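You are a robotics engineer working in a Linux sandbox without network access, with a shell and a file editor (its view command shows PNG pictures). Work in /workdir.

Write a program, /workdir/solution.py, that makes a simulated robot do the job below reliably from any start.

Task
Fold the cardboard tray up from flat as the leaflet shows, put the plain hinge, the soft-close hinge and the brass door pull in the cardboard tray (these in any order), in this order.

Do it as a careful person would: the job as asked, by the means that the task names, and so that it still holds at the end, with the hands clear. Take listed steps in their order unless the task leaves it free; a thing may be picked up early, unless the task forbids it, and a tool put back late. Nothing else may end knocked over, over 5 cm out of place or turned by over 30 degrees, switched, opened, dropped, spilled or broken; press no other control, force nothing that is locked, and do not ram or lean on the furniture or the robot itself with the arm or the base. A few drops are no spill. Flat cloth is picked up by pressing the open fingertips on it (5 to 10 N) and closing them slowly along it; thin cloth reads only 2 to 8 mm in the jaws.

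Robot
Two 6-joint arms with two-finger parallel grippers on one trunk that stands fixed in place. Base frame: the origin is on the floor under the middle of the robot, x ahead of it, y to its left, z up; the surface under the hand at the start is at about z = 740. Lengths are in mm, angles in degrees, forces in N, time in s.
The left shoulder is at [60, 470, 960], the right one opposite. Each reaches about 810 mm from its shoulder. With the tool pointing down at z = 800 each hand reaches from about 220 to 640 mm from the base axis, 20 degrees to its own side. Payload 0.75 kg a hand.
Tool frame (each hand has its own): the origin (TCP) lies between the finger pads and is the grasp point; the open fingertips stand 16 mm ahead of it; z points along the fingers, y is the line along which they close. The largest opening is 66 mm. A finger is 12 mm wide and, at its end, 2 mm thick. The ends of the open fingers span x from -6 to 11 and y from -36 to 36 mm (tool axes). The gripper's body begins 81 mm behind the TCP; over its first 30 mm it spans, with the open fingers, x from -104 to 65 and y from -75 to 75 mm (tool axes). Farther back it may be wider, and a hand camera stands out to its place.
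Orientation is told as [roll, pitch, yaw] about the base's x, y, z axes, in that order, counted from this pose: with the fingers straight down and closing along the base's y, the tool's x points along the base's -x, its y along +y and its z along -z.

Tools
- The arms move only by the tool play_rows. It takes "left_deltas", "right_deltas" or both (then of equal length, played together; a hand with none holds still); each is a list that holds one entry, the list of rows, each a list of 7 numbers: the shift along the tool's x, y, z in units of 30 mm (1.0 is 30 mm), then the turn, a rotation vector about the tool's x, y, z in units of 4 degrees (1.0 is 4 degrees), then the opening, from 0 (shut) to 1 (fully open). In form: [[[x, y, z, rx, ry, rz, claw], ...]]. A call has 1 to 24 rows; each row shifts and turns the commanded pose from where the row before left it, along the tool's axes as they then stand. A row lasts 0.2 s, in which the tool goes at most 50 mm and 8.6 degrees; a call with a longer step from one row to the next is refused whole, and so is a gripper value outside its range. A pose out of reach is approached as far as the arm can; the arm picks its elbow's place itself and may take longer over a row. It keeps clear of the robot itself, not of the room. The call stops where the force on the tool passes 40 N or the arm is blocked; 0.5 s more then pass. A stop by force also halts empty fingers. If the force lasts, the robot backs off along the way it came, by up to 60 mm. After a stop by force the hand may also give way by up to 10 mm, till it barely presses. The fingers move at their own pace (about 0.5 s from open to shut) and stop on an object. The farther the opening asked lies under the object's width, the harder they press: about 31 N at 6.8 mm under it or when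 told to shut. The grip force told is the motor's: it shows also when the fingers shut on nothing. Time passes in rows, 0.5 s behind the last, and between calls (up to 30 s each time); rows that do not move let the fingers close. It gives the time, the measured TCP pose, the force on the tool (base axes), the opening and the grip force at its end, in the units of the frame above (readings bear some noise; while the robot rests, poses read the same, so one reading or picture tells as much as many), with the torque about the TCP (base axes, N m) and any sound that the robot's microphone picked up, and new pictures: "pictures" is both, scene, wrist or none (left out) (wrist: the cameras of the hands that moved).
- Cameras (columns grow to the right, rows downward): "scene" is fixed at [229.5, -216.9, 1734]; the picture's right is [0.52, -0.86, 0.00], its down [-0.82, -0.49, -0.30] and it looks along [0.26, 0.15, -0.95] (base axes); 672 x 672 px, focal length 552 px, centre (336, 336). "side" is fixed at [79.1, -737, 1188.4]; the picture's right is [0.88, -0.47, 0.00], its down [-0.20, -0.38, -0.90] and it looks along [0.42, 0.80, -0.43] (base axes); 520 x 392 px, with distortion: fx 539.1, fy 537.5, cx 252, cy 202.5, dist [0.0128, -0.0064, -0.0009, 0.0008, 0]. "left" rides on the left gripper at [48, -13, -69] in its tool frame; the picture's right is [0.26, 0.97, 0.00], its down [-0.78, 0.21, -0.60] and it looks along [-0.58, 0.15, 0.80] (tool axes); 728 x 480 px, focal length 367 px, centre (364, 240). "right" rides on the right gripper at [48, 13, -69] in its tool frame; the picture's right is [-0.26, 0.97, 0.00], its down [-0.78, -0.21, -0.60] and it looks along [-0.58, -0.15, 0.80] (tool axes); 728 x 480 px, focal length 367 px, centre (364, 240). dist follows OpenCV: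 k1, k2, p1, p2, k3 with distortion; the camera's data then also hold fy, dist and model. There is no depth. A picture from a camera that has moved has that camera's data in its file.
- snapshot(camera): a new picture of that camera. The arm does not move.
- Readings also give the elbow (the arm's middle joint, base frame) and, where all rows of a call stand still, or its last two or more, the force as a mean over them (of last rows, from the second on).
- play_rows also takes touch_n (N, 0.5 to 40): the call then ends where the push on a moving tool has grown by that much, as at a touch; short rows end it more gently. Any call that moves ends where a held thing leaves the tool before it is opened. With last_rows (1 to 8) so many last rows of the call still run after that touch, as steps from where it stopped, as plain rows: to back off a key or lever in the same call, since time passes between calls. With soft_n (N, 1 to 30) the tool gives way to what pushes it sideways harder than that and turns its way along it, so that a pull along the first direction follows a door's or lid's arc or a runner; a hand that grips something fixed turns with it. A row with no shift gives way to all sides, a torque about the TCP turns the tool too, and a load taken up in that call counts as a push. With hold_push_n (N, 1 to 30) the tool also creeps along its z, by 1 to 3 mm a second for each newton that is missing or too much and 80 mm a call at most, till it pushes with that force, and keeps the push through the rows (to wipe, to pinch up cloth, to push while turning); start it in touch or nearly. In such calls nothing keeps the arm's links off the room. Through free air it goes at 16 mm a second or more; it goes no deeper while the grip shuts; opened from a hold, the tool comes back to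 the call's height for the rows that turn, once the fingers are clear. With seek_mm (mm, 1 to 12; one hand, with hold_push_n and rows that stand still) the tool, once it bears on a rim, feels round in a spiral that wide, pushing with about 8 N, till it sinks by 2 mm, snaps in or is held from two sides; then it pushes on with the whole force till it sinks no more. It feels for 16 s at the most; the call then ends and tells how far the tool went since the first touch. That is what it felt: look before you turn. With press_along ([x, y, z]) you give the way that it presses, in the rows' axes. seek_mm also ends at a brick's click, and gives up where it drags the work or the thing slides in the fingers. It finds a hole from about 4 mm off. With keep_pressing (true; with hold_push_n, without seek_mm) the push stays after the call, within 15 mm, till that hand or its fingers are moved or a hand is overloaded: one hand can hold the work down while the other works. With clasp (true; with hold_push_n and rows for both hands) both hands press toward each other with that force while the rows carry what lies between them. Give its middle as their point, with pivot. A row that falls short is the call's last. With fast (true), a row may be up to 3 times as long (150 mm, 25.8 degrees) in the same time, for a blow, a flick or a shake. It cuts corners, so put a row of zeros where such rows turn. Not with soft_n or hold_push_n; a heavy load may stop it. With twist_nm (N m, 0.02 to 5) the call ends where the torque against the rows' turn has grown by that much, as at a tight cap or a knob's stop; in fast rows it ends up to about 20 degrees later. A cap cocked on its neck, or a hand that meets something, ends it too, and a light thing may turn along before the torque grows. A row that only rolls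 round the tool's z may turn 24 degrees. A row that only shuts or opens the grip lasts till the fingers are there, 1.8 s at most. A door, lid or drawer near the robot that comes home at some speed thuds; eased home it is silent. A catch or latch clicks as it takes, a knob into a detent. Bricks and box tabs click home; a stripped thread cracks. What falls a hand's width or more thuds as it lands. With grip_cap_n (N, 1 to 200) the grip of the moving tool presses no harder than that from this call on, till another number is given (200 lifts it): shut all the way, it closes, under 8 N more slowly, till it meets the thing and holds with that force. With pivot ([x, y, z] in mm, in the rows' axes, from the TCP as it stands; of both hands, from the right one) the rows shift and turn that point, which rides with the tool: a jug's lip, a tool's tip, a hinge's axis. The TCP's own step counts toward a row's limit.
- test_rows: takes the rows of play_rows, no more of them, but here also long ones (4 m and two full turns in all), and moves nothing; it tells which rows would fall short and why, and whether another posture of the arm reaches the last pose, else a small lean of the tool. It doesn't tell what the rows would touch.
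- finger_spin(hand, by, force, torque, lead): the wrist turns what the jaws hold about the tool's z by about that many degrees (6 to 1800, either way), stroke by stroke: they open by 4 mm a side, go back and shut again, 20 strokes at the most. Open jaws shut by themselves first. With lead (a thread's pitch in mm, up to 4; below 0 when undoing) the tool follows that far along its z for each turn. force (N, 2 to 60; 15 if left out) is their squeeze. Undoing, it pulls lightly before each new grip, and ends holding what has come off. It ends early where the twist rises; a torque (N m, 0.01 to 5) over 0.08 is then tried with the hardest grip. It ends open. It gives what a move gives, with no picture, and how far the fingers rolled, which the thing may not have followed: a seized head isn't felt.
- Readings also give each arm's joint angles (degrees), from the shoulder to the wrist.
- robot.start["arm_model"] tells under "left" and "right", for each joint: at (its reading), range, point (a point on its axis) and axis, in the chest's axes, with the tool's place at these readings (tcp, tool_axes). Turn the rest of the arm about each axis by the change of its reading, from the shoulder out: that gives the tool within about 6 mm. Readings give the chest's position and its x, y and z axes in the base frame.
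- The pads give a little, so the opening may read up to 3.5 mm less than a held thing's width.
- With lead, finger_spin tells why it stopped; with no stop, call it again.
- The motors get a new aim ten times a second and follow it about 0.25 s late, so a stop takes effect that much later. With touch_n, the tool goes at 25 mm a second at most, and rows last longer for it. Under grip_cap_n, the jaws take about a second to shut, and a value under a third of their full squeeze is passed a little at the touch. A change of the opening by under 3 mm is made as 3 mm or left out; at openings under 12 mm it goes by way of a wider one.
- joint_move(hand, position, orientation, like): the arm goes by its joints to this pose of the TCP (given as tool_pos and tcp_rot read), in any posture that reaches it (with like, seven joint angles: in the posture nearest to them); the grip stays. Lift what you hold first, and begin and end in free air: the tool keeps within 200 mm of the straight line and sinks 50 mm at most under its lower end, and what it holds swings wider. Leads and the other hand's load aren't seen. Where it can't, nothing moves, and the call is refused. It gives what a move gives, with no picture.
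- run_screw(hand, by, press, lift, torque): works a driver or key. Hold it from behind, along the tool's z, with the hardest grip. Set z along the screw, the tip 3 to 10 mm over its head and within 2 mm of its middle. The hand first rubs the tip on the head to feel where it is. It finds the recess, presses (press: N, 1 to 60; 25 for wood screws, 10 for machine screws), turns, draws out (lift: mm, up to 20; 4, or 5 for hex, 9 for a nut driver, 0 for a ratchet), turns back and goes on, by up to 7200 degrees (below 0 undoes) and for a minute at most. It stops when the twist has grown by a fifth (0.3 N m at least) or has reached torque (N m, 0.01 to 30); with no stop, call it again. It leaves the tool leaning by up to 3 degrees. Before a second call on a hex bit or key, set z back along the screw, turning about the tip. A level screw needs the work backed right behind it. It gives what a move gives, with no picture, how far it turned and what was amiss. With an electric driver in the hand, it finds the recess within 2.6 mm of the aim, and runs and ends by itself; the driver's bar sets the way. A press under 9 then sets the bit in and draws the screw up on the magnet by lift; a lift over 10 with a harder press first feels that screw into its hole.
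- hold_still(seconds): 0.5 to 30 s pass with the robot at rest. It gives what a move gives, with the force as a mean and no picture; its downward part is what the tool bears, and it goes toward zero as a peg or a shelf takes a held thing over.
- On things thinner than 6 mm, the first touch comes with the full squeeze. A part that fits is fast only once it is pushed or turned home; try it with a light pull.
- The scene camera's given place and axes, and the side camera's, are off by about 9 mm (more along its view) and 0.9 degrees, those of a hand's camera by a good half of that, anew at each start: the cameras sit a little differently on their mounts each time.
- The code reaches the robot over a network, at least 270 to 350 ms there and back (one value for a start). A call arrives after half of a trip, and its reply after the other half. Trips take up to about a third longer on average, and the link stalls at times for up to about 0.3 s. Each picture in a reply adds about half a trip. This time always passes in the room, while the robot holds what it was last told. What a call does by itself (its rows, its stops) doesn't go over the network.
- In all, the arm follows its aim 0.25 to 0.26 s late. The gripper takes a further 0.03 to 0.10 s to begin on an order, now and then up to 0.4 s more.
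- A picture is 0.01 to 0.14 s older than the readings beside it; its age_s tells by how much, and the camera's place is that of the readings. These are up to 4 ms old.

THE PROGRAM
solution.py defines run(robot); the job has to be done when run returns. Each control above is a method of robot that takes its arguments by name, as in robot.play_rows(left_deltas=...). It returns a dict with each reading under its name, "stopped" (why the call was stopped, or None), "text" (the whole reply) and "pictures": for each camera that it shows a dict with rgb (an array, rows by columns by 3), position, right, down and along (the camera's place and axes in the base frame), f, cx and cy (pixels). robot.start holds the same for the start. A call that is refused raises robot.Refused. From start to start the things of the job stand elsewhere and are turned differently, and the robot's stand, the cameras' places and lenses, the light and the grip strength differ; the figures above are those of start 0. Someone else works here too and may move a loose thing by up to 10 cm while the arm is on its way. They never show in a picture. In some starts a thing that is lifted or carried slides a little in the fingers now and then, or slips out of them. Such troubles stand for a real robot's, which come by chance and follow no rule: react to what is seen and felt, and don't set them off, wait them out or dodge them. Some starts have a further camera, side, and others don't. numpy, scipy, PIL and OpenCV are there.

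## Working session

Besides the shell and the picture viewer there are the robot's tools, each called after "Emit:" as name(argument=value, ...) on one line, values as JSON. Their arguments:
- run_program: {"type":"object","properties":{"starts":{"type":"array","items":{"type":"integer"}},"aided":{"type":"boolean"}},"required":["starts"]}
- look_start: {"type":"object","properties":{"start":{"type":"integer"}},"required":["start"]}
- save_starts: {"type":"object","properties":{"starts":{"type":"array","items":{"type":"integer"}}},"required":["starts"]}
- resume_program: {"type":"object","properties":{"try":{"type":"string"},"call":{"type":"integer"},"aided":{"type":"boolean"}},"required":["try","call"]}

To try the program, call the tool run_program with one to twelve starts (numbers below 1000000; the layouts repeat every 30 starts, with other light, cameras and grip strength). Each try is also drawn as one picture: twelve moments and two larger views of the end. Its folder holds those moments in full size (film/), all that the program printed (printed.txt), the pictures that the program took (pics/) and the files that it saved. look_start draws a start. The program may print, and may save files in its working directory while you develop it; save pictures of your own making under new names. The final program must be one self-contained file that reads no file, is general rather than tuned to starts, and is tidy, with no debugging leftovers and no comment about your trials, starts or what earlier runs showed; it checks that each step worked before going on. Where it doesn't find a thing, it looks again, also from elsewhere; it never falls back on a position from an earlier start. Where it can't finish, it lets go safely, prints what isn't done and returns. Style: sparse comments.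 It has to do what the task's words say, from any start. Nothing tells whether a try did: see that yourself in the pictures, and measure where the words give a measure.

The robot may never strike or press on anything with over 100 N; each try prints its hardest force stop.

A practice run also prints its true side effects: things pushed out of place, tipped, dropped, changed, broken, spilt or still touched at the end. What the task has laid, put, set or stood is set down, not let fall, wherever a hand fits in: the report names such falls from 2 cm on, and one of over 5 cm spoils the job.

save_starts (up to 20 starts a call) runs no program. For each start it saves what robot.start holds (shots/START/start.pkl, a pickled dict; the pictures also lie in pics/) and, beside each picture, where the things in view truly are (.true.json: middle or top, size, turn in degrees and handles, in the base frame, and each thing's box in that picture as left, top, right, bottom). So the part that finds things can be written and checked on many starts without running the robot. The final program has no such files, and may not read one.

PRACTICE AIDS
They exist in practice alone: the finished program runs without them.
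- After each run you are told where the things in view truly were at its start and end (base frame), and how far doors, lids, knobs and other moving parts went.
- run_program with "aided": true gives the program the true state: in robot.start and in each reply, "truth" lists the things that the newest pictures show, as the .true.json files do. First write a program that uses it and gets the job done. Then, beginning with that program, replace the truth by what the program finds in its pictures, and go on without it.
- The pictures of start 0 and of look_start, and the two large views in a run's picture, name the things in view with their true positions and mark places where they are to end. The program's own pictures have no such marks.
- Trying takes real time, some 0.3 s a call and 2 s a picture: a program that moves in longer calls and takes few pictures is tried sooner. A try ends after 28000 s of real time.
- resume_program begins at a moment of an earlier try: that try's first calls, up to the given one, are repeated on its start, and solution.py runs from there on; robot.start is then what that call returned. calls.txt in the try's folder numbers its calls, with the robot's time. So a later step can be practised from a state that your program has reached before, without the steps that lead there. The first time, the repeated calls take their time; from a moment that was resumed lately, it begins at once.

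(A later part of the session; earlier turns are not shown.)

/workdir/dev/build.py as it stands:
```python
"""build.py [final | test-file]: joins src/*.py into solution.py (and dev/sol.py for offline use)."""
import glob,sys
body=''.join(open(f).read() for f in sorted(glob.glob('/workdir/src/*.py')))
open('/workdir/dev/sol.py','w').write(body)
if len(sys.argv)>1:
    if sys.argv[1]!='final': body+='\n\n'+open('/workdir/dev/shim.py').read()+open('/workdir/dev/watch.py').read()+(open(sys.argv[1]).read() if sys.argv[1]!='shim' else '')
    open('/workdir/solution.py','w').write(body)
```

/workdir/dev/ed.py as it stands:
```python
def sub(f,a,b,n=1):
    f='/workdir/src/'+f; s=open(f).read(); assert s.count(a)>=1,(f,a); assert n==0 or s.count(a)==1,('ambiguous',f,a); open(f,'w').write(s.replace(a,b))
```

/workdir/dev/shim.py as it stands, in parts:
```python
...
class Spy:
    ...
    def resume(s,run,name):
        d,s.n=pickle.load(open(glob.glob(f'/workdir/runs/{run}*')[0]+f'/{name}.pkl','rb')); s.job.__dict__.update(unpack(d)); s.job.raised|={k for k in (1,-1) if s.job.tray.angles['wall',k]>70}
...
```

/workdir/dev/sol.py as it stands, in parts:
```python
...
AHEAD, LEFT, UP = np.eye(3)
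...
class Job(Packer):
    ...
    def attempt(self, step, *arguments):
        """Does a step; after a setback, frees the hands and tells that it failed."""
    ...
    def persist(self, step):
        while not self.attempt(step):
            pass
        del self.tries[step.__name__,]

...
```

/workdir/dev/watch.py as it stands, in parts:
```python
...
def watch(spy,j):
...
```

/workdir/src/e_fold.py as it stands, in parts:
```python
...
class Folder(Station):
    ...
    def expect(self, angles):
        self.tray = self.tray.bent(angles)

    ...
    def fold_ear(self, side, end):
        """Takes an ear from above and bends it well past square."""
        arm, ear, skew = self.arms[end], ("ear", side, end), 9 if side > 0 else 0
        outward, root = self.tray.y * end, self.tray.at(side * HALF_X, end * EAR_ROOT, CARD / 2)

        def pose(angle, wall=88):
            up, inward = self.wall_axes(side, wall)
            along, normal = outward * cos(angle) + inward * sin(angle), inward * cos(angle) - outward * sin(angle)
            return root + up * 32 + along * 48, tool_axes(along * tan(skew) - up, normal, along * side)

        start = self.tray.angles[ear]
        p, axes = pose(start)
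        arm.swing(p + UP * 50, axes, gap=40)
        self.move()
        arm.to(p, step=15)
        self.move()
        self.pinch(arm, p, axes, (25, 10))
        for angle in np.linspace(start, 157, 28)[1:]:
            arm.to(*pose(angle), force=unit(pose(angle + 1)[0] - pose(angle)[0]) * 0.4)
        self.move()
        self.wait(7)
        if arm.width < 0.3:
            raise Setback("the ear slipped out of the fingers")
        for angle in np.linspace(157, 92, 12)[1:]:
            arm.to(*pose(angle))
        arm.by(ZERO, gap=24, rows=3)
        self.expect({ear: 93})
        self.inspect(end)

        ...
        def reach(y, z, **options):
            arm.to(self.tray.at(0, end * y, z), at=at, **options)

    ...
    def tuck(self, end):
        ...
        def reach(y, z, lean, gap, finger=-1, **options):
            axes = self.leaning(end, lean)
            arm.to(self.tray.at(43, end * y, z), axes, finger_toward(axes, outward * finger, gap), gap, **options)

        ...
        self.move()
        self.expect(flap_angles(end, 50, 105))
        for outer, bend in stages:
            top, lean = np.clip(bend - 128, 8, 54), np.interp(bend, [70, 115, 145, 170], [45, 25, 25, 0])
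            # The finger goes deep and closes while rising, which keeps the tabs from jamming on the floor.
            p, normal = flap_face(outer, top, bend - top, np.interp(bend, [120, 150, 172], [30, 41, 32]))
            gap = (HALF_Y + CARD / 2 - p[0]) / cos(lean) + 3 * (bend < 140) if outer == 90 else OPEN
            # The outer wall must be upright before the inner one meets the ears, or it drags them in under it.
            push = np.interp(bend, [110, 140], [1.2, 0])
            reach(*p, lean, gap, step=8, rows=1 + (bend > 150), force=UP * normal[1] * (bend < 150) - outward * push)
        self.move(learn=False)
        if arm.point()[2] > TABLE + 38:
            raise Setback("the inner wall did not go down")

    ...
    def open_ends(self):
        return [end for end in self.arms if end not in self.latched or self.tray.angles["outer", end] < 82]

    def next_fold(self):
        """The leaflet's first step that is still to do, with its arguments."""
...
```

```bash
cd /workdir/dev; python3 - <<'E'
from ed import sub
f='e_fold.py'
sub(f,'push = np.interp(bend, [110, 140], [1.2, 0])','push = np.interp(bend, [100, 130], [0.9, 0])')
sub(f,'''            reach(*p, lean, gap, step=8, rows=1 + (bend > 150), force=UP * normal[1] * (bend < 150) - outward * push)
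''','''            reach(*p, lean, gap, step=8, rows=4 if 105 < bend < 135 else 2,
                  force=UP * normal[1] * (bend < 150) - outward * push)
''')
sub(f,'np.linspace(start, 157, 28)','np.linspace(start, 151, 27)')
sub(f,'np.linspace(157, 92, 12)','np.linspace(151, 86, 12)')
sub(f,'self.expect({ear: 93})','self.expect({ear: 87})')
E
cat > x11.py <<'E'
def test(spy):
    j=spy.job=Job(spy); spy.resume('072_start136','m153'); watch(spy,j)
    for k in range(6):
        if j.open_ends() and not j.attempt(*j.next_fold()): j.persist(j.look_over); j.persist(j.make_room); j.persist(j.review)
E
python3 build.py x11.py
```

```text
(no output)
```

Emit:
resume_program(try="072_start136", call=153, aided=true)

```text
start 136: the program ran to its end; ended at 811 s after 127 calls; force stops 0; side effects: none; picture: runs/081_start136/film.png
truly, at the start (base frame, mm): cardboard tray middle [499.0, 50.0, 741.0], turned 70.0 degrees; plain hinge middle [457.0, -346.0, 750.0], turned -137.0 degrees; cardboard tray inside top [495.0, 52.0, 742.0], turned 70.0 degrees; soft-close hinge middle [634.0, -267.0, 754.0], turned -138.0 degrees; brass door pull middle [406.0, 280.0, 754.0], turned -169.0 degrees; cardboard tray back wall middle [408.0, 84.0, 741.0], turned to 0.0 degrees (shut 90.0, open 0.0); cardboard tray left inner wall middle [433.0, -126.0, 741.0], turned to 0.0 degrees (shut 90.0, open 0.0); cardboard tray left back ear middle [362.0, -43.0, 741.0], turned to 0.0 degrees (shut 90.0, open 0.0); cardboard tray left wall top middle [442.0, -100.0, 741.0], turned to 0.0 degrees (shut 90.0, open 0.0); cardboard tray right back ear middle [456.0, 211.0, 741.0], turned to 0.0 degrees (shut 90.0, open 0.0); cardboard tray left outer wall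 middle [452.0, -73.0, 741.0], turned to 0.0 degrees (shut 90.0, open 0.0); cardboard tray left front ear middle [541.0, -110.0, 741.0], turned to 0.0 degrees (shut 90.0, open 0.0); cardboard tray right outer wall middle [545.0, 174.0, 741.0], turned to 0.0 degrees (shut 90.0, open 0.0); cardboard tray right wall top middle [555.0, 201.0, 741.0], turned to 0.0 degrees (shut 90.0, open 0.0); cardboard tray right inner wall middle [565.0, 227.0, 741.0], turned to 0.0 degrees (shut 90.0, open 0.0); cardboard tray front wall middle [590.0, 16.0, 741.0], turned to 0.0 degrees (shut 90.0, open 0.0)
truly, at the end (base frame, mm): cardboard tray middle [401.0, 4.0, 741.0], turned 76.0 degrees; plain hinge middle [454.0, -391.0, 750.0], turned -136.0 degrees; cardboard tray inside top [397.0, 5.0, 742.0], turned 76.0 degrees; soft-close hinge middle [634.0, -267.0, 754.0], turned -138.0 degrees; brass door pull middle [417.0, 349.0, 754.0], turned -170.0 degrees; cardboard tray right wall top middle [426.0, 105.0, 793.0], turned to 90.3 degrees (shut 90.0, open 0.0); cardboard tray left wall top middle [375.0, -97.0, 793.0], turned to 86.2 degrees (shut 90.0, open 0.0); cardboard tray right outer wall middle [427.0, 107.0, 767.0], turned to 89.5 degrees (shut 90.0, open 0.0); cardboard tray left outer wall middle [374.0, -99.0, 767.0], turned to 89.5 degrees (shut 90.0, open 0.0); cardboard tray right inner wall middle [425.0, 102.0, 767.0], turned to 88.9 degrees (shut 90.0, open 0.0); cardboard tray left inner wall middle [376.0, -94.0, 768.0], turned to 93.0 degrees (shut 90.0, open 0.0); cardboard tray right front ear middle [464.0, 95.0, 766.0], turned to 89.6 degrees (shut 90.0, open 0.0); cardboard tray right back ear middle [387.0, 114.0, 766.0], turned to 89.6 degrees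 (shut 90.0, open 0.0); cardboard tray left front ear middle [414.0, -106.0, 766.0], turned to 89.6 degrees (shut 90.0, open 0.0); cardboard tray left back ear middle [337.0, -87.0, 766.0], turned to 89.6 degrees (shut 90.0, open 0.0); cardboard tray front wall middle [470.0, -13.0, 767.0], turned to 89.1 degrees (shut 90.0, open 0.0)
truly, parts that move: cardboard tray back wall turns from 90 (shut) to 0 (open) degrees: 0 at the start, 0 to 148.8 on the way, 89.1 at the end; cardboard tray left inner wall turns from 90 (shut) to 0 (open) degrees: 0 at the start, 0 to 139 on the way, 93 at the end; cardboard tray left back ear turns from 90 (shut) to 0 (open) degrees: 0 at the start, -27.5 to 150.8 on the way, 89.6 at the end; cardboard tray left wall top turns from 90 (shut) to 0 (open) degrees: 0 at the start, -0.2 to 87.6 on the way, 86.2 at the end; cardboard tray right back ear turns from 90 (shut) to 0 (open) degrees: 0 at the start, -27.8 to 151.2 on the way, 89.6 at the end; cardboard tray left outer wall turns from 90 (shut) to 0 (open) degrees: 0 at the start, -3.6 to 90.5 on the way, 89.5 at the end; cardboard tray left front ear turns from 90 (shut) to 0 (open) degrees: 0 at the start, -0.1 to 151 on the way, 89.6 at the end; cardboard tray right outer wall turns from 90 (shut) to 0 (open) degrees: 0 at the start, -0.1 to 90.5 on the way, 89.5 at the end
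```

```bash
cd /workdir; cat runs/081*/log.txt | cut -c1-160 | head -50
```

```text
look+1 155 s0.88 [-2.9 -0.7  0.4] -0.3 w-87/0 w+75/77 e-+-7/-6
look+1 158 s0.82 [-3.6 -1.   0.5] -0.3 w-87/88 w+75/77 e-+-7/-6
look+1 169 s0.77 [-1.2 -0.3  0.9] 0.5 w-88/88 w+74/77 e-+87/88
look+1 178 s0.79 [-2.4  0.3  0.3] 0.3 w-87/88 w+76/87 e-+87/88 e++86/89
== m180 fold_ears(1,) True
look-1 182 s0.89 [-5.3 -0.3  0.3] 0.7 w-87/88 w+75/77 e---3/-12 e+-10/11
look-1 185 s0.94 [-5.6 -0.4  0.4] 0.6 w-86/88 w+75/77 e---3/-12 e+-10/11
look-1 195 s0.94 [-6.  -1.   0.5] 0.6 w-86/88 w+75/77 e--87/88 e+-10/11
look-1 204 s0.93 [-3.6 -0.8 -0.1] -0.3 w-86/88 w+76/87 e--87/88 e+-88/90
== m206 fold_ears(-1,) True
look+1 208 s0.77 [-4.3  1.1  1. ] -0.1 w-85/88 w+76/77 e-+87/88 e++86/89
look+1 211 s0.80 [-4.6  1.   1. ] -0.2 w-83/88 w+76/77 e-+87/88 e++85/89
look+1 219 s0.86 [-3.5 -1.  -0.6] -0.2 w-85/88 w+76/77 e-+87/88 e++86/89 i+19/18
look+1 226 s0.94 [-3.1 -0.1 -0.5] -0.2 w-85/88 w+76/77 e-+87/90 e++86/89 o+48/50 t+6/2 i+61/61
  STOP 228 stopped in row 24 (left hand): the held thing left the tool; the commanded pose is now the measured  {'l': array([ 4.3, -1.4,  0.2]), 'r': array([0.,
  > heard: click, click
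look+1 243 s0.88 [-1.  -1.4 -0. ] 0.6 w-87/88 w+85/87 e-+87/90 e++86/90 o+89/90 t+88/91 i+92/89
== m243 close_end(1,) True
look-1 245 s0.97 [-5.4 -0.8 -0. ] 0.8 w-86/88 w+85/87 e--87/88 e+-88/89
look-1 248 s0.98 [-5.5 -0.7 -0.5] 0.8 w-87/88 w+85/87 e--87/88 e+-89/89
look-1 256 s0.99 [-5.8 -0.5 -0.6] 0.8 w-87/88 w+86/87 e--87/88 e+-89/89 i-19/19
look-1 263 s0.99 [-4.3  1.3 -0. ] 0.6 w-88/88 w+84/87 e--87/89 e+-89/89 o-47/46 t-7/4 i-63/67
  STOP 266 stopped in row 13 (right hand): the held thing left the tool; the commanded pose is now the measured {'l': array([ 2.5, -1.9,  3.7]), 'r': array([ 0.
  > heard: click, click
look-1 280 s0.99 [-3.1 -0.5  0.3] 0.0 w-88/89 w+87/89 e--87/90 e+-89/90 o-89/90 t-88/86 i-92/93
== m280 close_end(-1,) True
```

```bash
cd /workdir/dev; python3 build.py shim; cp -r ../src src_082
```

```text
(no output)
```

Emit:
run_program(starts=[127,129,130,134,138,139], aided=true)

```text
start 127: the program ran to its end; ended at 1148 s after 412 calls; force stops 0; side effects: none; picture: runs/082_start127/film.png
truly, at the start (base frame, mm): cardboard tray middle [424.0, -13.0, 741.0], turned 55.0 degrees; plain hinge middle [392.0, -236.0, 750.0], turned -177.0 degrees; cardboard tray inside top [420.0, -11.0, 742.0], turned 55.0 degrees; soft-close hinge middle [577.0, -264.0, 754.0], turned -3.0 degrees; brass door pull middle [368.0, 292.0, 754.0], turned 2.0 degrees; cardboard tray left inner wall middle [315.0, -167.0, 741.0], turned to 0.0 degrees (shut 90.0, open 0.0); cardboard tray left wall top middle [331.0, -144.0, 741.0], turned to 0.0 degrees (shut 90.0, open 0.0); cardboard tray left front ear middle [424.0, -178.0, 741.0], turned to 0.0 degrees (shut 90.0, open 0.0); cardboard tray left outer wall middle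 [347.0, -121.0, 741.0], turned to 0.0 degrees (shut 90.0, open 0.0); cardboard tray left back ear middle [268.0, -68.0, 741.0], turned to 0.0 degrees (shut 90.0, open 0.0); cardboard tray back wall middle [344.0, 43.0, 741.0], turned to -0.0 degrees (shut 90.0, open 0.0); cardboard tray front wall middle [503.0, -69.0, 741.0], turned to 0.0 degrees (shut 90.0, open 0.0); cardboard tray right back ear middle [424.0, 153.0, 741.0], turned to 0.0 degrees (shut 90.0, open 0.0); cardboard tray right outer wall middle [500.0, 95.0, 741.0], turned to 0.0 degrees (shut 90.0, open 0.0); cardboard tray right wall top middle [516.0, 118.0, 741.0], turned to 0.0 degrees (shut 90.0, open 0.0); cardboard tray right inner wall middle [532.0, 141.0, 741.0], turned to 0.0 degrees (shut 90.0, open 0.0)
truly, at the end (base frame, mm): cardboard tray middle [409.0, 1.0, 741.0], turned 79.0 degrees; plain hinge middle [400.0, -48.0, 752.0], turned 170.0 degrees; cardboard tray inside top [405.0, 2.0, 742.0], turned 79.0 degrees; soft-close hinge middle [419.0, 49.0, 756.0], turned -12.0 degrees; brass door pull middle [410.0, 7.0, 756.0], turned -12.0 degrees
truly, parts that move: cardboard tray left inner wall turns from 90 (shut) to 0 (open) degrees: 0 at the start, 0 to 108 on the way, 88.7 at the end; cardboard tray left wall top turns from 90 (shut) to 0 (open) degrees: 0 at the start, 0 to 99 on the way, 90.5 at the end; cardboard tray left front ear turns from 90 (shut) to 0 (open) degrees: 0 at the start, -22.1 to 150.4 on the way, 89.6 at the end; cardboard tray left outer wall turns from 90 (shut) to 0 (open) degrees: 0 at the start, -0.1 to 90.5 on the way, 89.5 at the end; cardboard tray left back ear turns from 90 (shut) to 0 (open) degrees: 0 at the start, -13.3 to 151.4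 on the way, 89.6 at the end; cardboard tray back wall turns from 90 (shut) to 0 (open) degrees: -0 at the start, -0 to 144.2 on the way, 89.2 at the end; cardboard tray front wall turns from 90 (shut) to 0 (open) degrees: 0 at the start, -0.1 to 146.8 on the way, 89.2 at the end; cardboard tray right back ear turns from 90 (shut) to 0 (open) degrees: 0 at the start, -16 to 151 on the way, 89.6 at the end
DONE 412

start 129: the program ran to its end; ended at 1091 s after 404 calls; force stops 0; side effects: none; picture: runs/082_start129/film.png
truly, at the start (base frame, mm): cardboard tray middle [485.0, -56.0, 741.0], turned -97.0 degrees; plain hinge middle [404.0, -314.0, 750.0], turned 106.0 degrees; cardboard tray inside top [489.0, -56.0, 742.0], turned -97.0 degrees; soft-close hinge middle [590.0, -456.0, 754.0], turned -97.0 degrees; brass door pull middle [584.0, 318.0, 754.0], turned -104.0 degrees; cardboard tray right inner wall middle [463.0, -242.0, 741.0], turned to 0.0 degrees (shut 90.0, open 0.0); cardboard tray right wall top middle [466.0, -215.0, 741.0], turned to 0.0 degrees (shut 90.0, open 0.0); cardboard tray right outer wall middle [469.0, -187.0, 741.0], turned to 0.0 degrees (shut 90.0, open 0.0); cardboard tray right front ear middle [374.0, -178.0, 741.0], turned to 0.0 degrees (shut 90.0, open 0.0); cardboard tray right back ear middle [564.0, -201.0, 741.0], turned to 0.0 degrees (shut 90.0, open 0.0); cardboard tray left front ear middle [407.0, 90.0, 741.0], turned to 0.0 degrees (shut 90.0, open 0.0); cardboard tray front wall middle [389.0, -44.0, 741.0], turned to 0.0 degrees (shut 90.0, open 0.0); cardboard tray back wall middle [582.0, -67.0, 741.0], turned to 0.0 degrees (shut 90.0, open 0.0); cardboard tray left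 outer wall middle [501.0, 75.0, 741.0], turned to 0.0 degrees (shut 90.0, open 0.0); cardboard tray left wall top middle [505.0, 103.0, 741.0], turned to 0.0 degrees (shut 90.0, open 0.0); cardboard tray left inner wall middle [508.0, 131.0, 741.0], turned to 0.0 degrees (shut 90.0, open 0.0)
truly, at the end (base frame, mm): cardboard tray middle [407.0, 0.0, 741.0], turned -100.0 degrees; plain hinge middle [394.0, -50.0, 752.0], turned -10.0 degrees; cardboard tray inside top [411.0, -1.0, 742.0], turned -100.0 degrees; soft-close hinge middle [415.0, 47.0, 756.0], turned 169.0 degrees; brass door pull middle [409.0, 0.0, 756.0], turned -10.0 degrees
truly, parts that move: cardboard tray right inner wall turns from 90 (shut) to 0 (open) degrees: 0 at the start, -0.1 to 129.6 on the way, 91.6 at the end; cardboard tray right wall top turns from 90 (shut) to 0 (open) degrees: 0 at the start, -0.1 to 89 on the way, 87.6 at the end; cardboard tray right outer wall turns from 90 (shut) to 0 (open) degrees: 0 at the start, -4.7 to 90.5 on the way, 89.5 at the end; cardboard tray right front ear turns from 90 (shut) to 0 (open) degrees: 0 at the start, -12.4 to 151.8 on the way, 89.6 at the end; cardboard tray right back ear turns from 90 (shut) to 0 (open) degrees: 0 at the start, -19.6 to 150.8 on the way, 89.6 at the end; cardboard tray left front ear turns from 90 (shut) to 0 (open) degrees: 0 at the start, -14.7 to 151.8 on the way, 89.6 at the end; cardboard tray front wall turns from 90 (shut) to 0 (open) degrees: 0 at the start, 0 to 143.8 on the way, 89.2 at the end; cardboard tray back wall turns from 90 (shut) to 0 (open) degrees: 0 at the start, 0 to 145.3 on the way, 89.2 at the end
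start_wall: the ear crease stands at only 9 degrees
raise_wall: the wall crease stands at only 70 degrees
DONE 404

start 130: the program ran to its end; ended at 942 s after 348 calls; force stops 0; side effects: none; picture: runs/082_start130/film.png
truly, at the start (base frame, mm): cardboard tray middle [421.0, -18.0, 741.0], turned -83.0 degrees; plain hinge middle [400.0, -309.0, 750.0], turned 83.0 degrees; cardboard tray inside top [425.0, -17.0, 742.0], turned -83.0 degrees; soft-close hinge middle [519.0, -251.0, 754.0], turned -6.0 degrees; brass door pull middle [385.0, 341.0, 754.0], turned 47.0 degrees; cardboard tray right inner wall middle [442.0, -205.0, 741.0], turned to 0.0 degrees (shut 90.0, open 0.0); cardboard tray right wall top middle [439.0, -177.0, 741.0], turned to 0.0 degrees (shut 90.0, open 0.0); cardboard tray right outer wall middle [436.0, -149.0, 741.0], turned to 0.0 degrees (shut 90.0, open 0.0); cardboard tray right back ear middle [531.0, -141.0, 741.0], turned to 0.0 degrees (shut 90.0, open 0.0); cardboard tray right front ear middle [341.0, -163.0, 741.0], turned to 0.0 degrees (shut 90.0, open 0.0); cardboard tray left front ear middle [310.0, 105.0, 741.0], turned to 0.0 degrees (shut 90.0, open 0.0); cardboard tray front wall middle [324.0, -29.0, 741.0], turned to 0.0 degrees (shut 90.0, open 0.0); cardboard tray left outer wall middle [406.0, 113.0, 741.0], turned to 0.0 degrees (shut 90.0, open 0.0); cardboard tray left wall top middle [402.0, 141.0, 741.0], turned to 0.0 degrees (shut 90.0, open 0.0); cardboard tray left inner wall middle [399.0, 169.0, 741.0], turned to 0.0 degrees (shut 90.0, open 0.0); cardboard tray left back ear middle [500.0, 127.0, 741.0], turned to 0.0 degrees (shut 90.0, open 0.0)
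truly, at the end (base frame, mm): cardboard tray middle [417.0, 8.0, 741.0], turned -99.0 degrees; plain hinge middle [405.0, -38.0, 752.0], turned -10.0 degrees; cardboard tray inside top [421.0, 8.0, 742.0], turned -99.0 degrees; soft-close hinge middle [422.0, 54.0, 756.0], turned -10.0 degrees; brass door pull middle [421.0, 9.0, 756.0], turned -9.0 degrees
truly, parts that move: cardboard tray right inner wall turns from 90 (shut) to 0 (open) degrees: 0 at the start, 0 to 131.1 on the way, 92.6 at the end; cardboard tray right wall top turns from 90 (shut) to 0 (open) degrees: 0 at the start, -0.1 to 88 on the way, 86.6 at the end; cardboard tray right outer wall turns from 90 (shut) to 0 (open) degrees: 0 at the start, -0.1 to 90.5 on the way, 89.5 at the end; cardboard tray right back ear turns from 90 (shut) to 0 (open) degrees: 0 at the start, -15.7 to 151 on the way, 89.6 at the end; cardboard tray right front ear turns from 90 (shut) to 0 (open) degrees: 0 at the start, -15 to 151.9 on the way, 89.6 at the end; cardboard tray left front ear turns from 90 (shut) to 0 (open) degrees: 0 at the start, -17.9 to 151 on the way, 89.6 at the end; cardboard tray front wall turns from 90 (shut) to 0 (open) degrees: 0 at the start, 0 to 145 on the way, 89.3 at the end; cardboard tray left outer wall turns from 90 (shut) to 0 (open) degrees: 0 at the start, -0.1 to 90.5 on the way, 89.5 at the end
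DONE 348

start 134: the program ran to its end; ended at 967 s after 351 calls; force stops 0; side effects: none; picture: runs/082_start134/film.png
truly, at the start (base frame, mm): cardboard tray middle [388.0, -56.0, 741.0], turned -88.0 degrees; plain hinge middle [418.0, -345.0, 750.0], turned 84.0 degrees; cardboard tray inside top [392.0, -56.0, 742.0], turned -88.0 degrees; soft-close hinge middle [547.0, -290.0, 754.0], turned -54.0 degrees; brass door pull middle [334.0, 304.0, 754.0], turned 118.0 degrees; cardboard tray left outer wall middle [384.0, 76.0, 741.0], turned to 0.0 degrees (shut 90.0, open 0.0); cardboard tray left wall top middle [383.0, 104.0, 741.0], turned to 0.0 degrees (shut 90.0, open 0.0); cardboard tray left front ear middle [288.0, 76.0, 741.0], turned to 0.0 degrees (shut 90.0, open 0.0); cardboard tray left inner wall middle [382.0, 132.0, 741.0], turned to 0.0 degrees (shut 90.0, open 0.0); cardboard tray front wall middle [291.0, -59.0, 741.0], turned to 0.0 degrees (shut 90.0, open 0.0); cardboard tray left back ear middle [479.0, 82.0, 741.0], turned to 0.0 degrees (shut 90.0, open 0.0); cardboard tray right inner wall middle [394.0, -244.0, 741.0], turned to 0.0 degrees (shut 90.0, open 0.0); cardboard tray right wall top middle [393.0, -216.0, 741.0], turned to 0.0 degrees (shut 90.0, open 0.0); cardboard tray right front ear middle [296.0, -194.0, 741.0], turned to 0.0 degrees (shut 90.0, open 0.0); cardboard tray back wall middle [485.0, -53.0, 741.0], turned to -0.0 degrees (shut 90.0, open 0.0); cardboard tray right outer wall middle [392.0, -188.0, 741.0], turned to 0.0 degrees (shut 90.0, open 0.0)
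truly, at the end (base frame, mm): cardboard tray middle [407.0, 5.0, 741.0], turned -102.0 degrees; plain hinge middle [395.0, -47.0, 752.0], turned -11.0 degrees; cardboard tray inside top [410.0, 5.0, 742.0], turned -102.0 degrees; soft-close hinge middle [417.0, 53.0, 756.0], turned -13.0 degrees; brass door pull middle [408.0, 9.0, 756.0], turned 171.0 degrees
truly, parts that move: cardboard tray left outer wall turns from 90 (shut) to 0 (open) degrees: 0 at the start, -0.1 to 90.5 on the way, 89.5 at the end; cardboard tray left wall top turns from 90 (shut) to 0 (open) degrees: 0 at the start, -0.1 to 95.3 on the way, 93.6 at the end; cardboard tray left front ear turns from 90 (shut) to 0 (open) degrees: 0 at the start, -19.7 to 151.1 on the way, 89.6 at the end; cardboard tray left inner wall turns from 90 (shut) to 0 (open) degrees: 0 at the start, 0 to 129.7 on the way, 85.6 at the end; cardboard tray front wall turns from 90 (shut) to 0 (open) degrees: 0 at the start, 0 to 145.6 on the way, 89.2 at the end; cardboard tray left back ear turns from 90 (shut) to 0 (open) degrees: 0 at the start, -18.8 to 151.2 on the way, 89.6 at the end; cardboard tray right inner wall turns from 90 (shut) to 0 (open) degrees: 0 at the start, 0 to 132.4 on the way, 91.7 at the end; cardboard tray right wall top turns from 90 (shut) to 0 (open) degrees: 0 at the start, -0.1 to 88.9 on the way, 87.5 at the end
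DONE 351

start 138: the program ran to its end; ended at 1021 s after 367 calls; force stops 1, the hardest at 41 N; side effects: none; picture: runs/082_start138/film.png
truly, at the start (base frame, mm): cardboard tray middle [444.0, -6.0, 741.0], turned -80.0 degrees; plain hinge middle [343.0, -307.0, 750.0], turned -1.0 degrees; cardboard tray inside top [448.0, -5.0, 742.0], turned -80.0 degrees; soft-close hinge middle [554.0, -272.0, 754.0], turned -169.0 degrees; brass door pull middle [368.0, 429.0, 754.0], turned -5.0 degrees; cardboard tray left outer wall middle [421.0, 124.0, 741.0], turned to 0.0 degrees (shut 90.0, open 0.0); cardboard tray left wall top middle [416.0, 152.0, 741.0], turned to 0.0 degrees (shut 90.0, open 0.0); cardboard tray left inner wall middle [411.0, 179.0, 741.0], turned to 0.0 degrees (shut 90.0, open 0.0); cardboard tray left front ear middle [327.0, 110.0, 741.0], turned to 0.0 degrees (shut 90.0, open 0.0); cardboard tray left back ear middle [515.0, 144.0, 741.0], turned to 0.0 degrees (shut 90.0, open 0.0); cardboard tray front wall middle [349.0, -23.0, 741.0], turned to 0.0 degrees (shut 90.0, open 0.0); cardboard tray back wall middle [540.0, 11.0, 741.0], turned to 0.0 degrees (shut 90.0, open 0.0); cardboard tray right front ear middle [374.0, -156.0, 741.0], turned to 0.0 degrees (shut 90.0, open 0.0); cardboard tray right outer wall middle [467.0, -136.0, 741.0], turned to 0.0 degrees (shut 90.0, open 0.0); cardboard tray right wall top middle [472.0, -164.0, 741.0], turned to 0.0 degrees (shut 90.0, open 0.0); cardboard tray right inner wall middle [477.0, -191.0, 741.0], turned to 0.0 degrees (shut 90.0, open 0.0)
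truly, at the end (base frame, mm): cardboard tray middle [397.0, 2.0, 741.0], turned -100.0 degrees; plain hinge middle [392.0, -52.0, 752.0], turned -10.0 degrees; cardboard tray inside top [401.0, 1.0, 742.0], turned -100.0 degrees; soft-close hinge middle [408.0, 48.0, 756.0], turned 169.0 degrees; brass door pull middle [400.0, 1.0, 756.0], turned -10.0 degrees
truly, parts that move: cardboard tray left outer wall turns from 90 (shut) to 0 (open) degrees: 0 at the start, -0.1 to 90.5 on the way, 89.5 at the end; cardboard tray left wall top turns from 90 (shut) to 0 (open) degrees: 0 at the start, -0.1 to 91.2 on the way, 89.5 at the end; cardboard tray left inner wall turns from 90 (shut) to 0 (open) degrees: 0 at the start, 0 to 131.4 on the way, 89.7 at the end; cardboard tray left front ear turns from 90 (shut) to 0 (open) degrees: 0 at the start, -18.2 to 150.7 on the way, 89.6 at the end; cardboard tray left back ear turns from 90 (shut) to 0 (open) degrees: 0 at the start, -19.3 to 151.1 on the way, 89.6 at the end; cardboard tray front wall turns from 90 (shut) to 0 (open) degrees: 0 at the start, 0 to 145 on the way, 89.3 at the end; cardboard tray back wall turns from 90 (shut) to 0 (open) degrees: 0 at the start, 0 to 146.2 on the way, 89.3 at the end; cardboard tray right front ear turns from 90 (shut) to 0 (open) degrees: 0 at the start, -15 to 151.3 on the way, 89.6 at the end
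  STOP 91 stopped in row 4 (left hand): the force on the tool passed its limit at 41 N (the readings are from 
start_wall: stopped in row 4 (left hand): the force on the tool passed its limit at 41 N (the readings are fro
DONE 367

start 139: the program ran to its end; ended at 974 s after 348 calls; force stops 0; side effects: none; picture: runs/082_start139/film.png
truly, at the start (base frame, mm): cardboard tray middle [371.0, -11.0, 741.0], turned 64.0 degrees; plain hinge middle [360.0, -417.0, 750.0], turned 34.0 degrees; cardboard tray inside top [367.0, -9.0, 742.0], turned 64.0 degrees; soft-close hinge middle [420.0, -280.0, 754.0], turned 67.0 degrees; brass door pull middle [370.0, 340.0, 754.0], turned -144.0 degrees; cardboard tray left inner wall middle [289.0, -181.0, 741.0], turned to 0.0 degrees (shut 90.0, open 0.0); cardboard tray left front ear middle [399.0, -174.0, 741.0], turned to 0.0 degrees (shut 90.0, open 0.0); cardboard tray left wall top middle [301.0, -155.0, 741.0], turned to 0.0 degrees (shut 90.0, open 0.0); cardboard tray left outer wall middle [314.0, -130.0, 741.0], turned to 0.0 degrees (shut 90.0, open 0.0); cardboard tray left back ear middle [226.0, -91.0, 741.0], turned to 0.0 degrees (shut 90.0, open 0.0); cardboard tray back wall middle [283.0, 31.0, 741.0], turned to 0.0 degrees (shut 90.0, open 0.0); cardboard tray right back ear middle [343.0, 152.0, 741.0], turned to 0.0 degrees (shut 90.0, open 0.0); cardboard tray front wall middle [458.0, -53.0, 741.0], turned to 0.0 degrees (shut 90.0, open 0.0); cardboard tray right outer wall middle [427.0, 108.0, 741.0], turned to 0.0 degrees (shut 90.0, open 0.0); cardboard tray right wall top middle [440.0, 134.0, 741.0], turned to 0.0 degrees (shut 90.0, open 0.0); cardboard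 tray right inner wall middle [452.0, 159.0, 741.0], turned to 0.0 degrees (shut 90.0, open 0.0)
truly, at the end (base frame, mm): cardboard tray middle [402.0, 0.0, 741.0], turned 76.0 degrees; plain hinge middle [387.0, -49.0, 752.0], turned -15.0 degrees; cardboard tray inside top [398.0, 1.0, 742.0], turned 76.0 degrees; soft-close hinge middle [409.0, 48.0, 756.0], turned -15.0 degrees; brass door pull middle [402.0, 1.0, 756.0], turned 167.0 degrees
truly, parts that move: cardboard tray left inner wall turns from 90 (shut) to 0 (open) degrees: 0 at the start, 0 to 129.1 on the way, 92.9 at the end; cardboard tray left front ear turns from 90 (shut) to 0 (open) degrees: 0 at the start, -26.4 to 150.9 on the way, 89.6 at the end; cardboard tray left wall top turns from 90 (shut) to 0 (open) degrees: 0 at the start, 0 to 87.7 on the way, 86.3 at the end; cardboard tray left outer wall turns from 90 (shut) to 0 (open) degrees: 0 at the start, -0.1 to 90.6 on the way, 89.5 at the end; cardboard tray left back ear turns from 90 (shut) to 0 (open) degrees: 0 at the start, -18.5 to 151.5 on the way, 89.6 at the end; cardboard tray back wall turns from 90 (shut) to 0 (open) degrees: 0 at the start, 0 to 145.8 on the way, 89.3 at the end; cardboard tray right back ear turns from 90 (shut) to 0 (open) degrees: 0 at the start, -20.2 to 151.7 on the way, 89.6 at the end; cardboard tray front wall turns from 90 (shut) to 0 (open) degrees: 0 at the start, -0.1 to 148.4 on the way, 89.3 at the end
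pack: the fingers hold nothing
DONE 348
```

```bash
cd /workdir; ls; ls runs | tail -8; wc -l src/*.py; cat dev/build.py
```

```text
dev
pics
runs
shots
solution.py
src
start0
080_start136
081_start136
082_start127
082_start129
082_start130
082_start134
082_start138
082_start139
  278 src/a_base.py
  287 src/b_vision.py
   92 src/bb_things.py
  102 src/c_calib.py
  140 src/d_station.py
  450 src/e_fold.py
  249 src/f_pack.py
   79 src/g_job.py
 1677 total
"""build.py [final | test-file]: joins src/*.py into solution.py (and dev/sol.py for offline use)."""
import glob,sys
body=''.join(open(f).read() for f in sorted(glob.glob('/workdir/src/*.py')))
open('/workdir/dev/sol.py','w').write(body)
if len(sys.argv)>1:
    if sys.argv[1]!='final': body+='\n\n'+open('/workdir/dev/shim.py').read()+open('/workdir/dev/watch.py').read()+(open(sys.argv[1]).read() if sys.argv[1]!='shim' else '')
    open('/workdir/solution.py','w').write(body)
```

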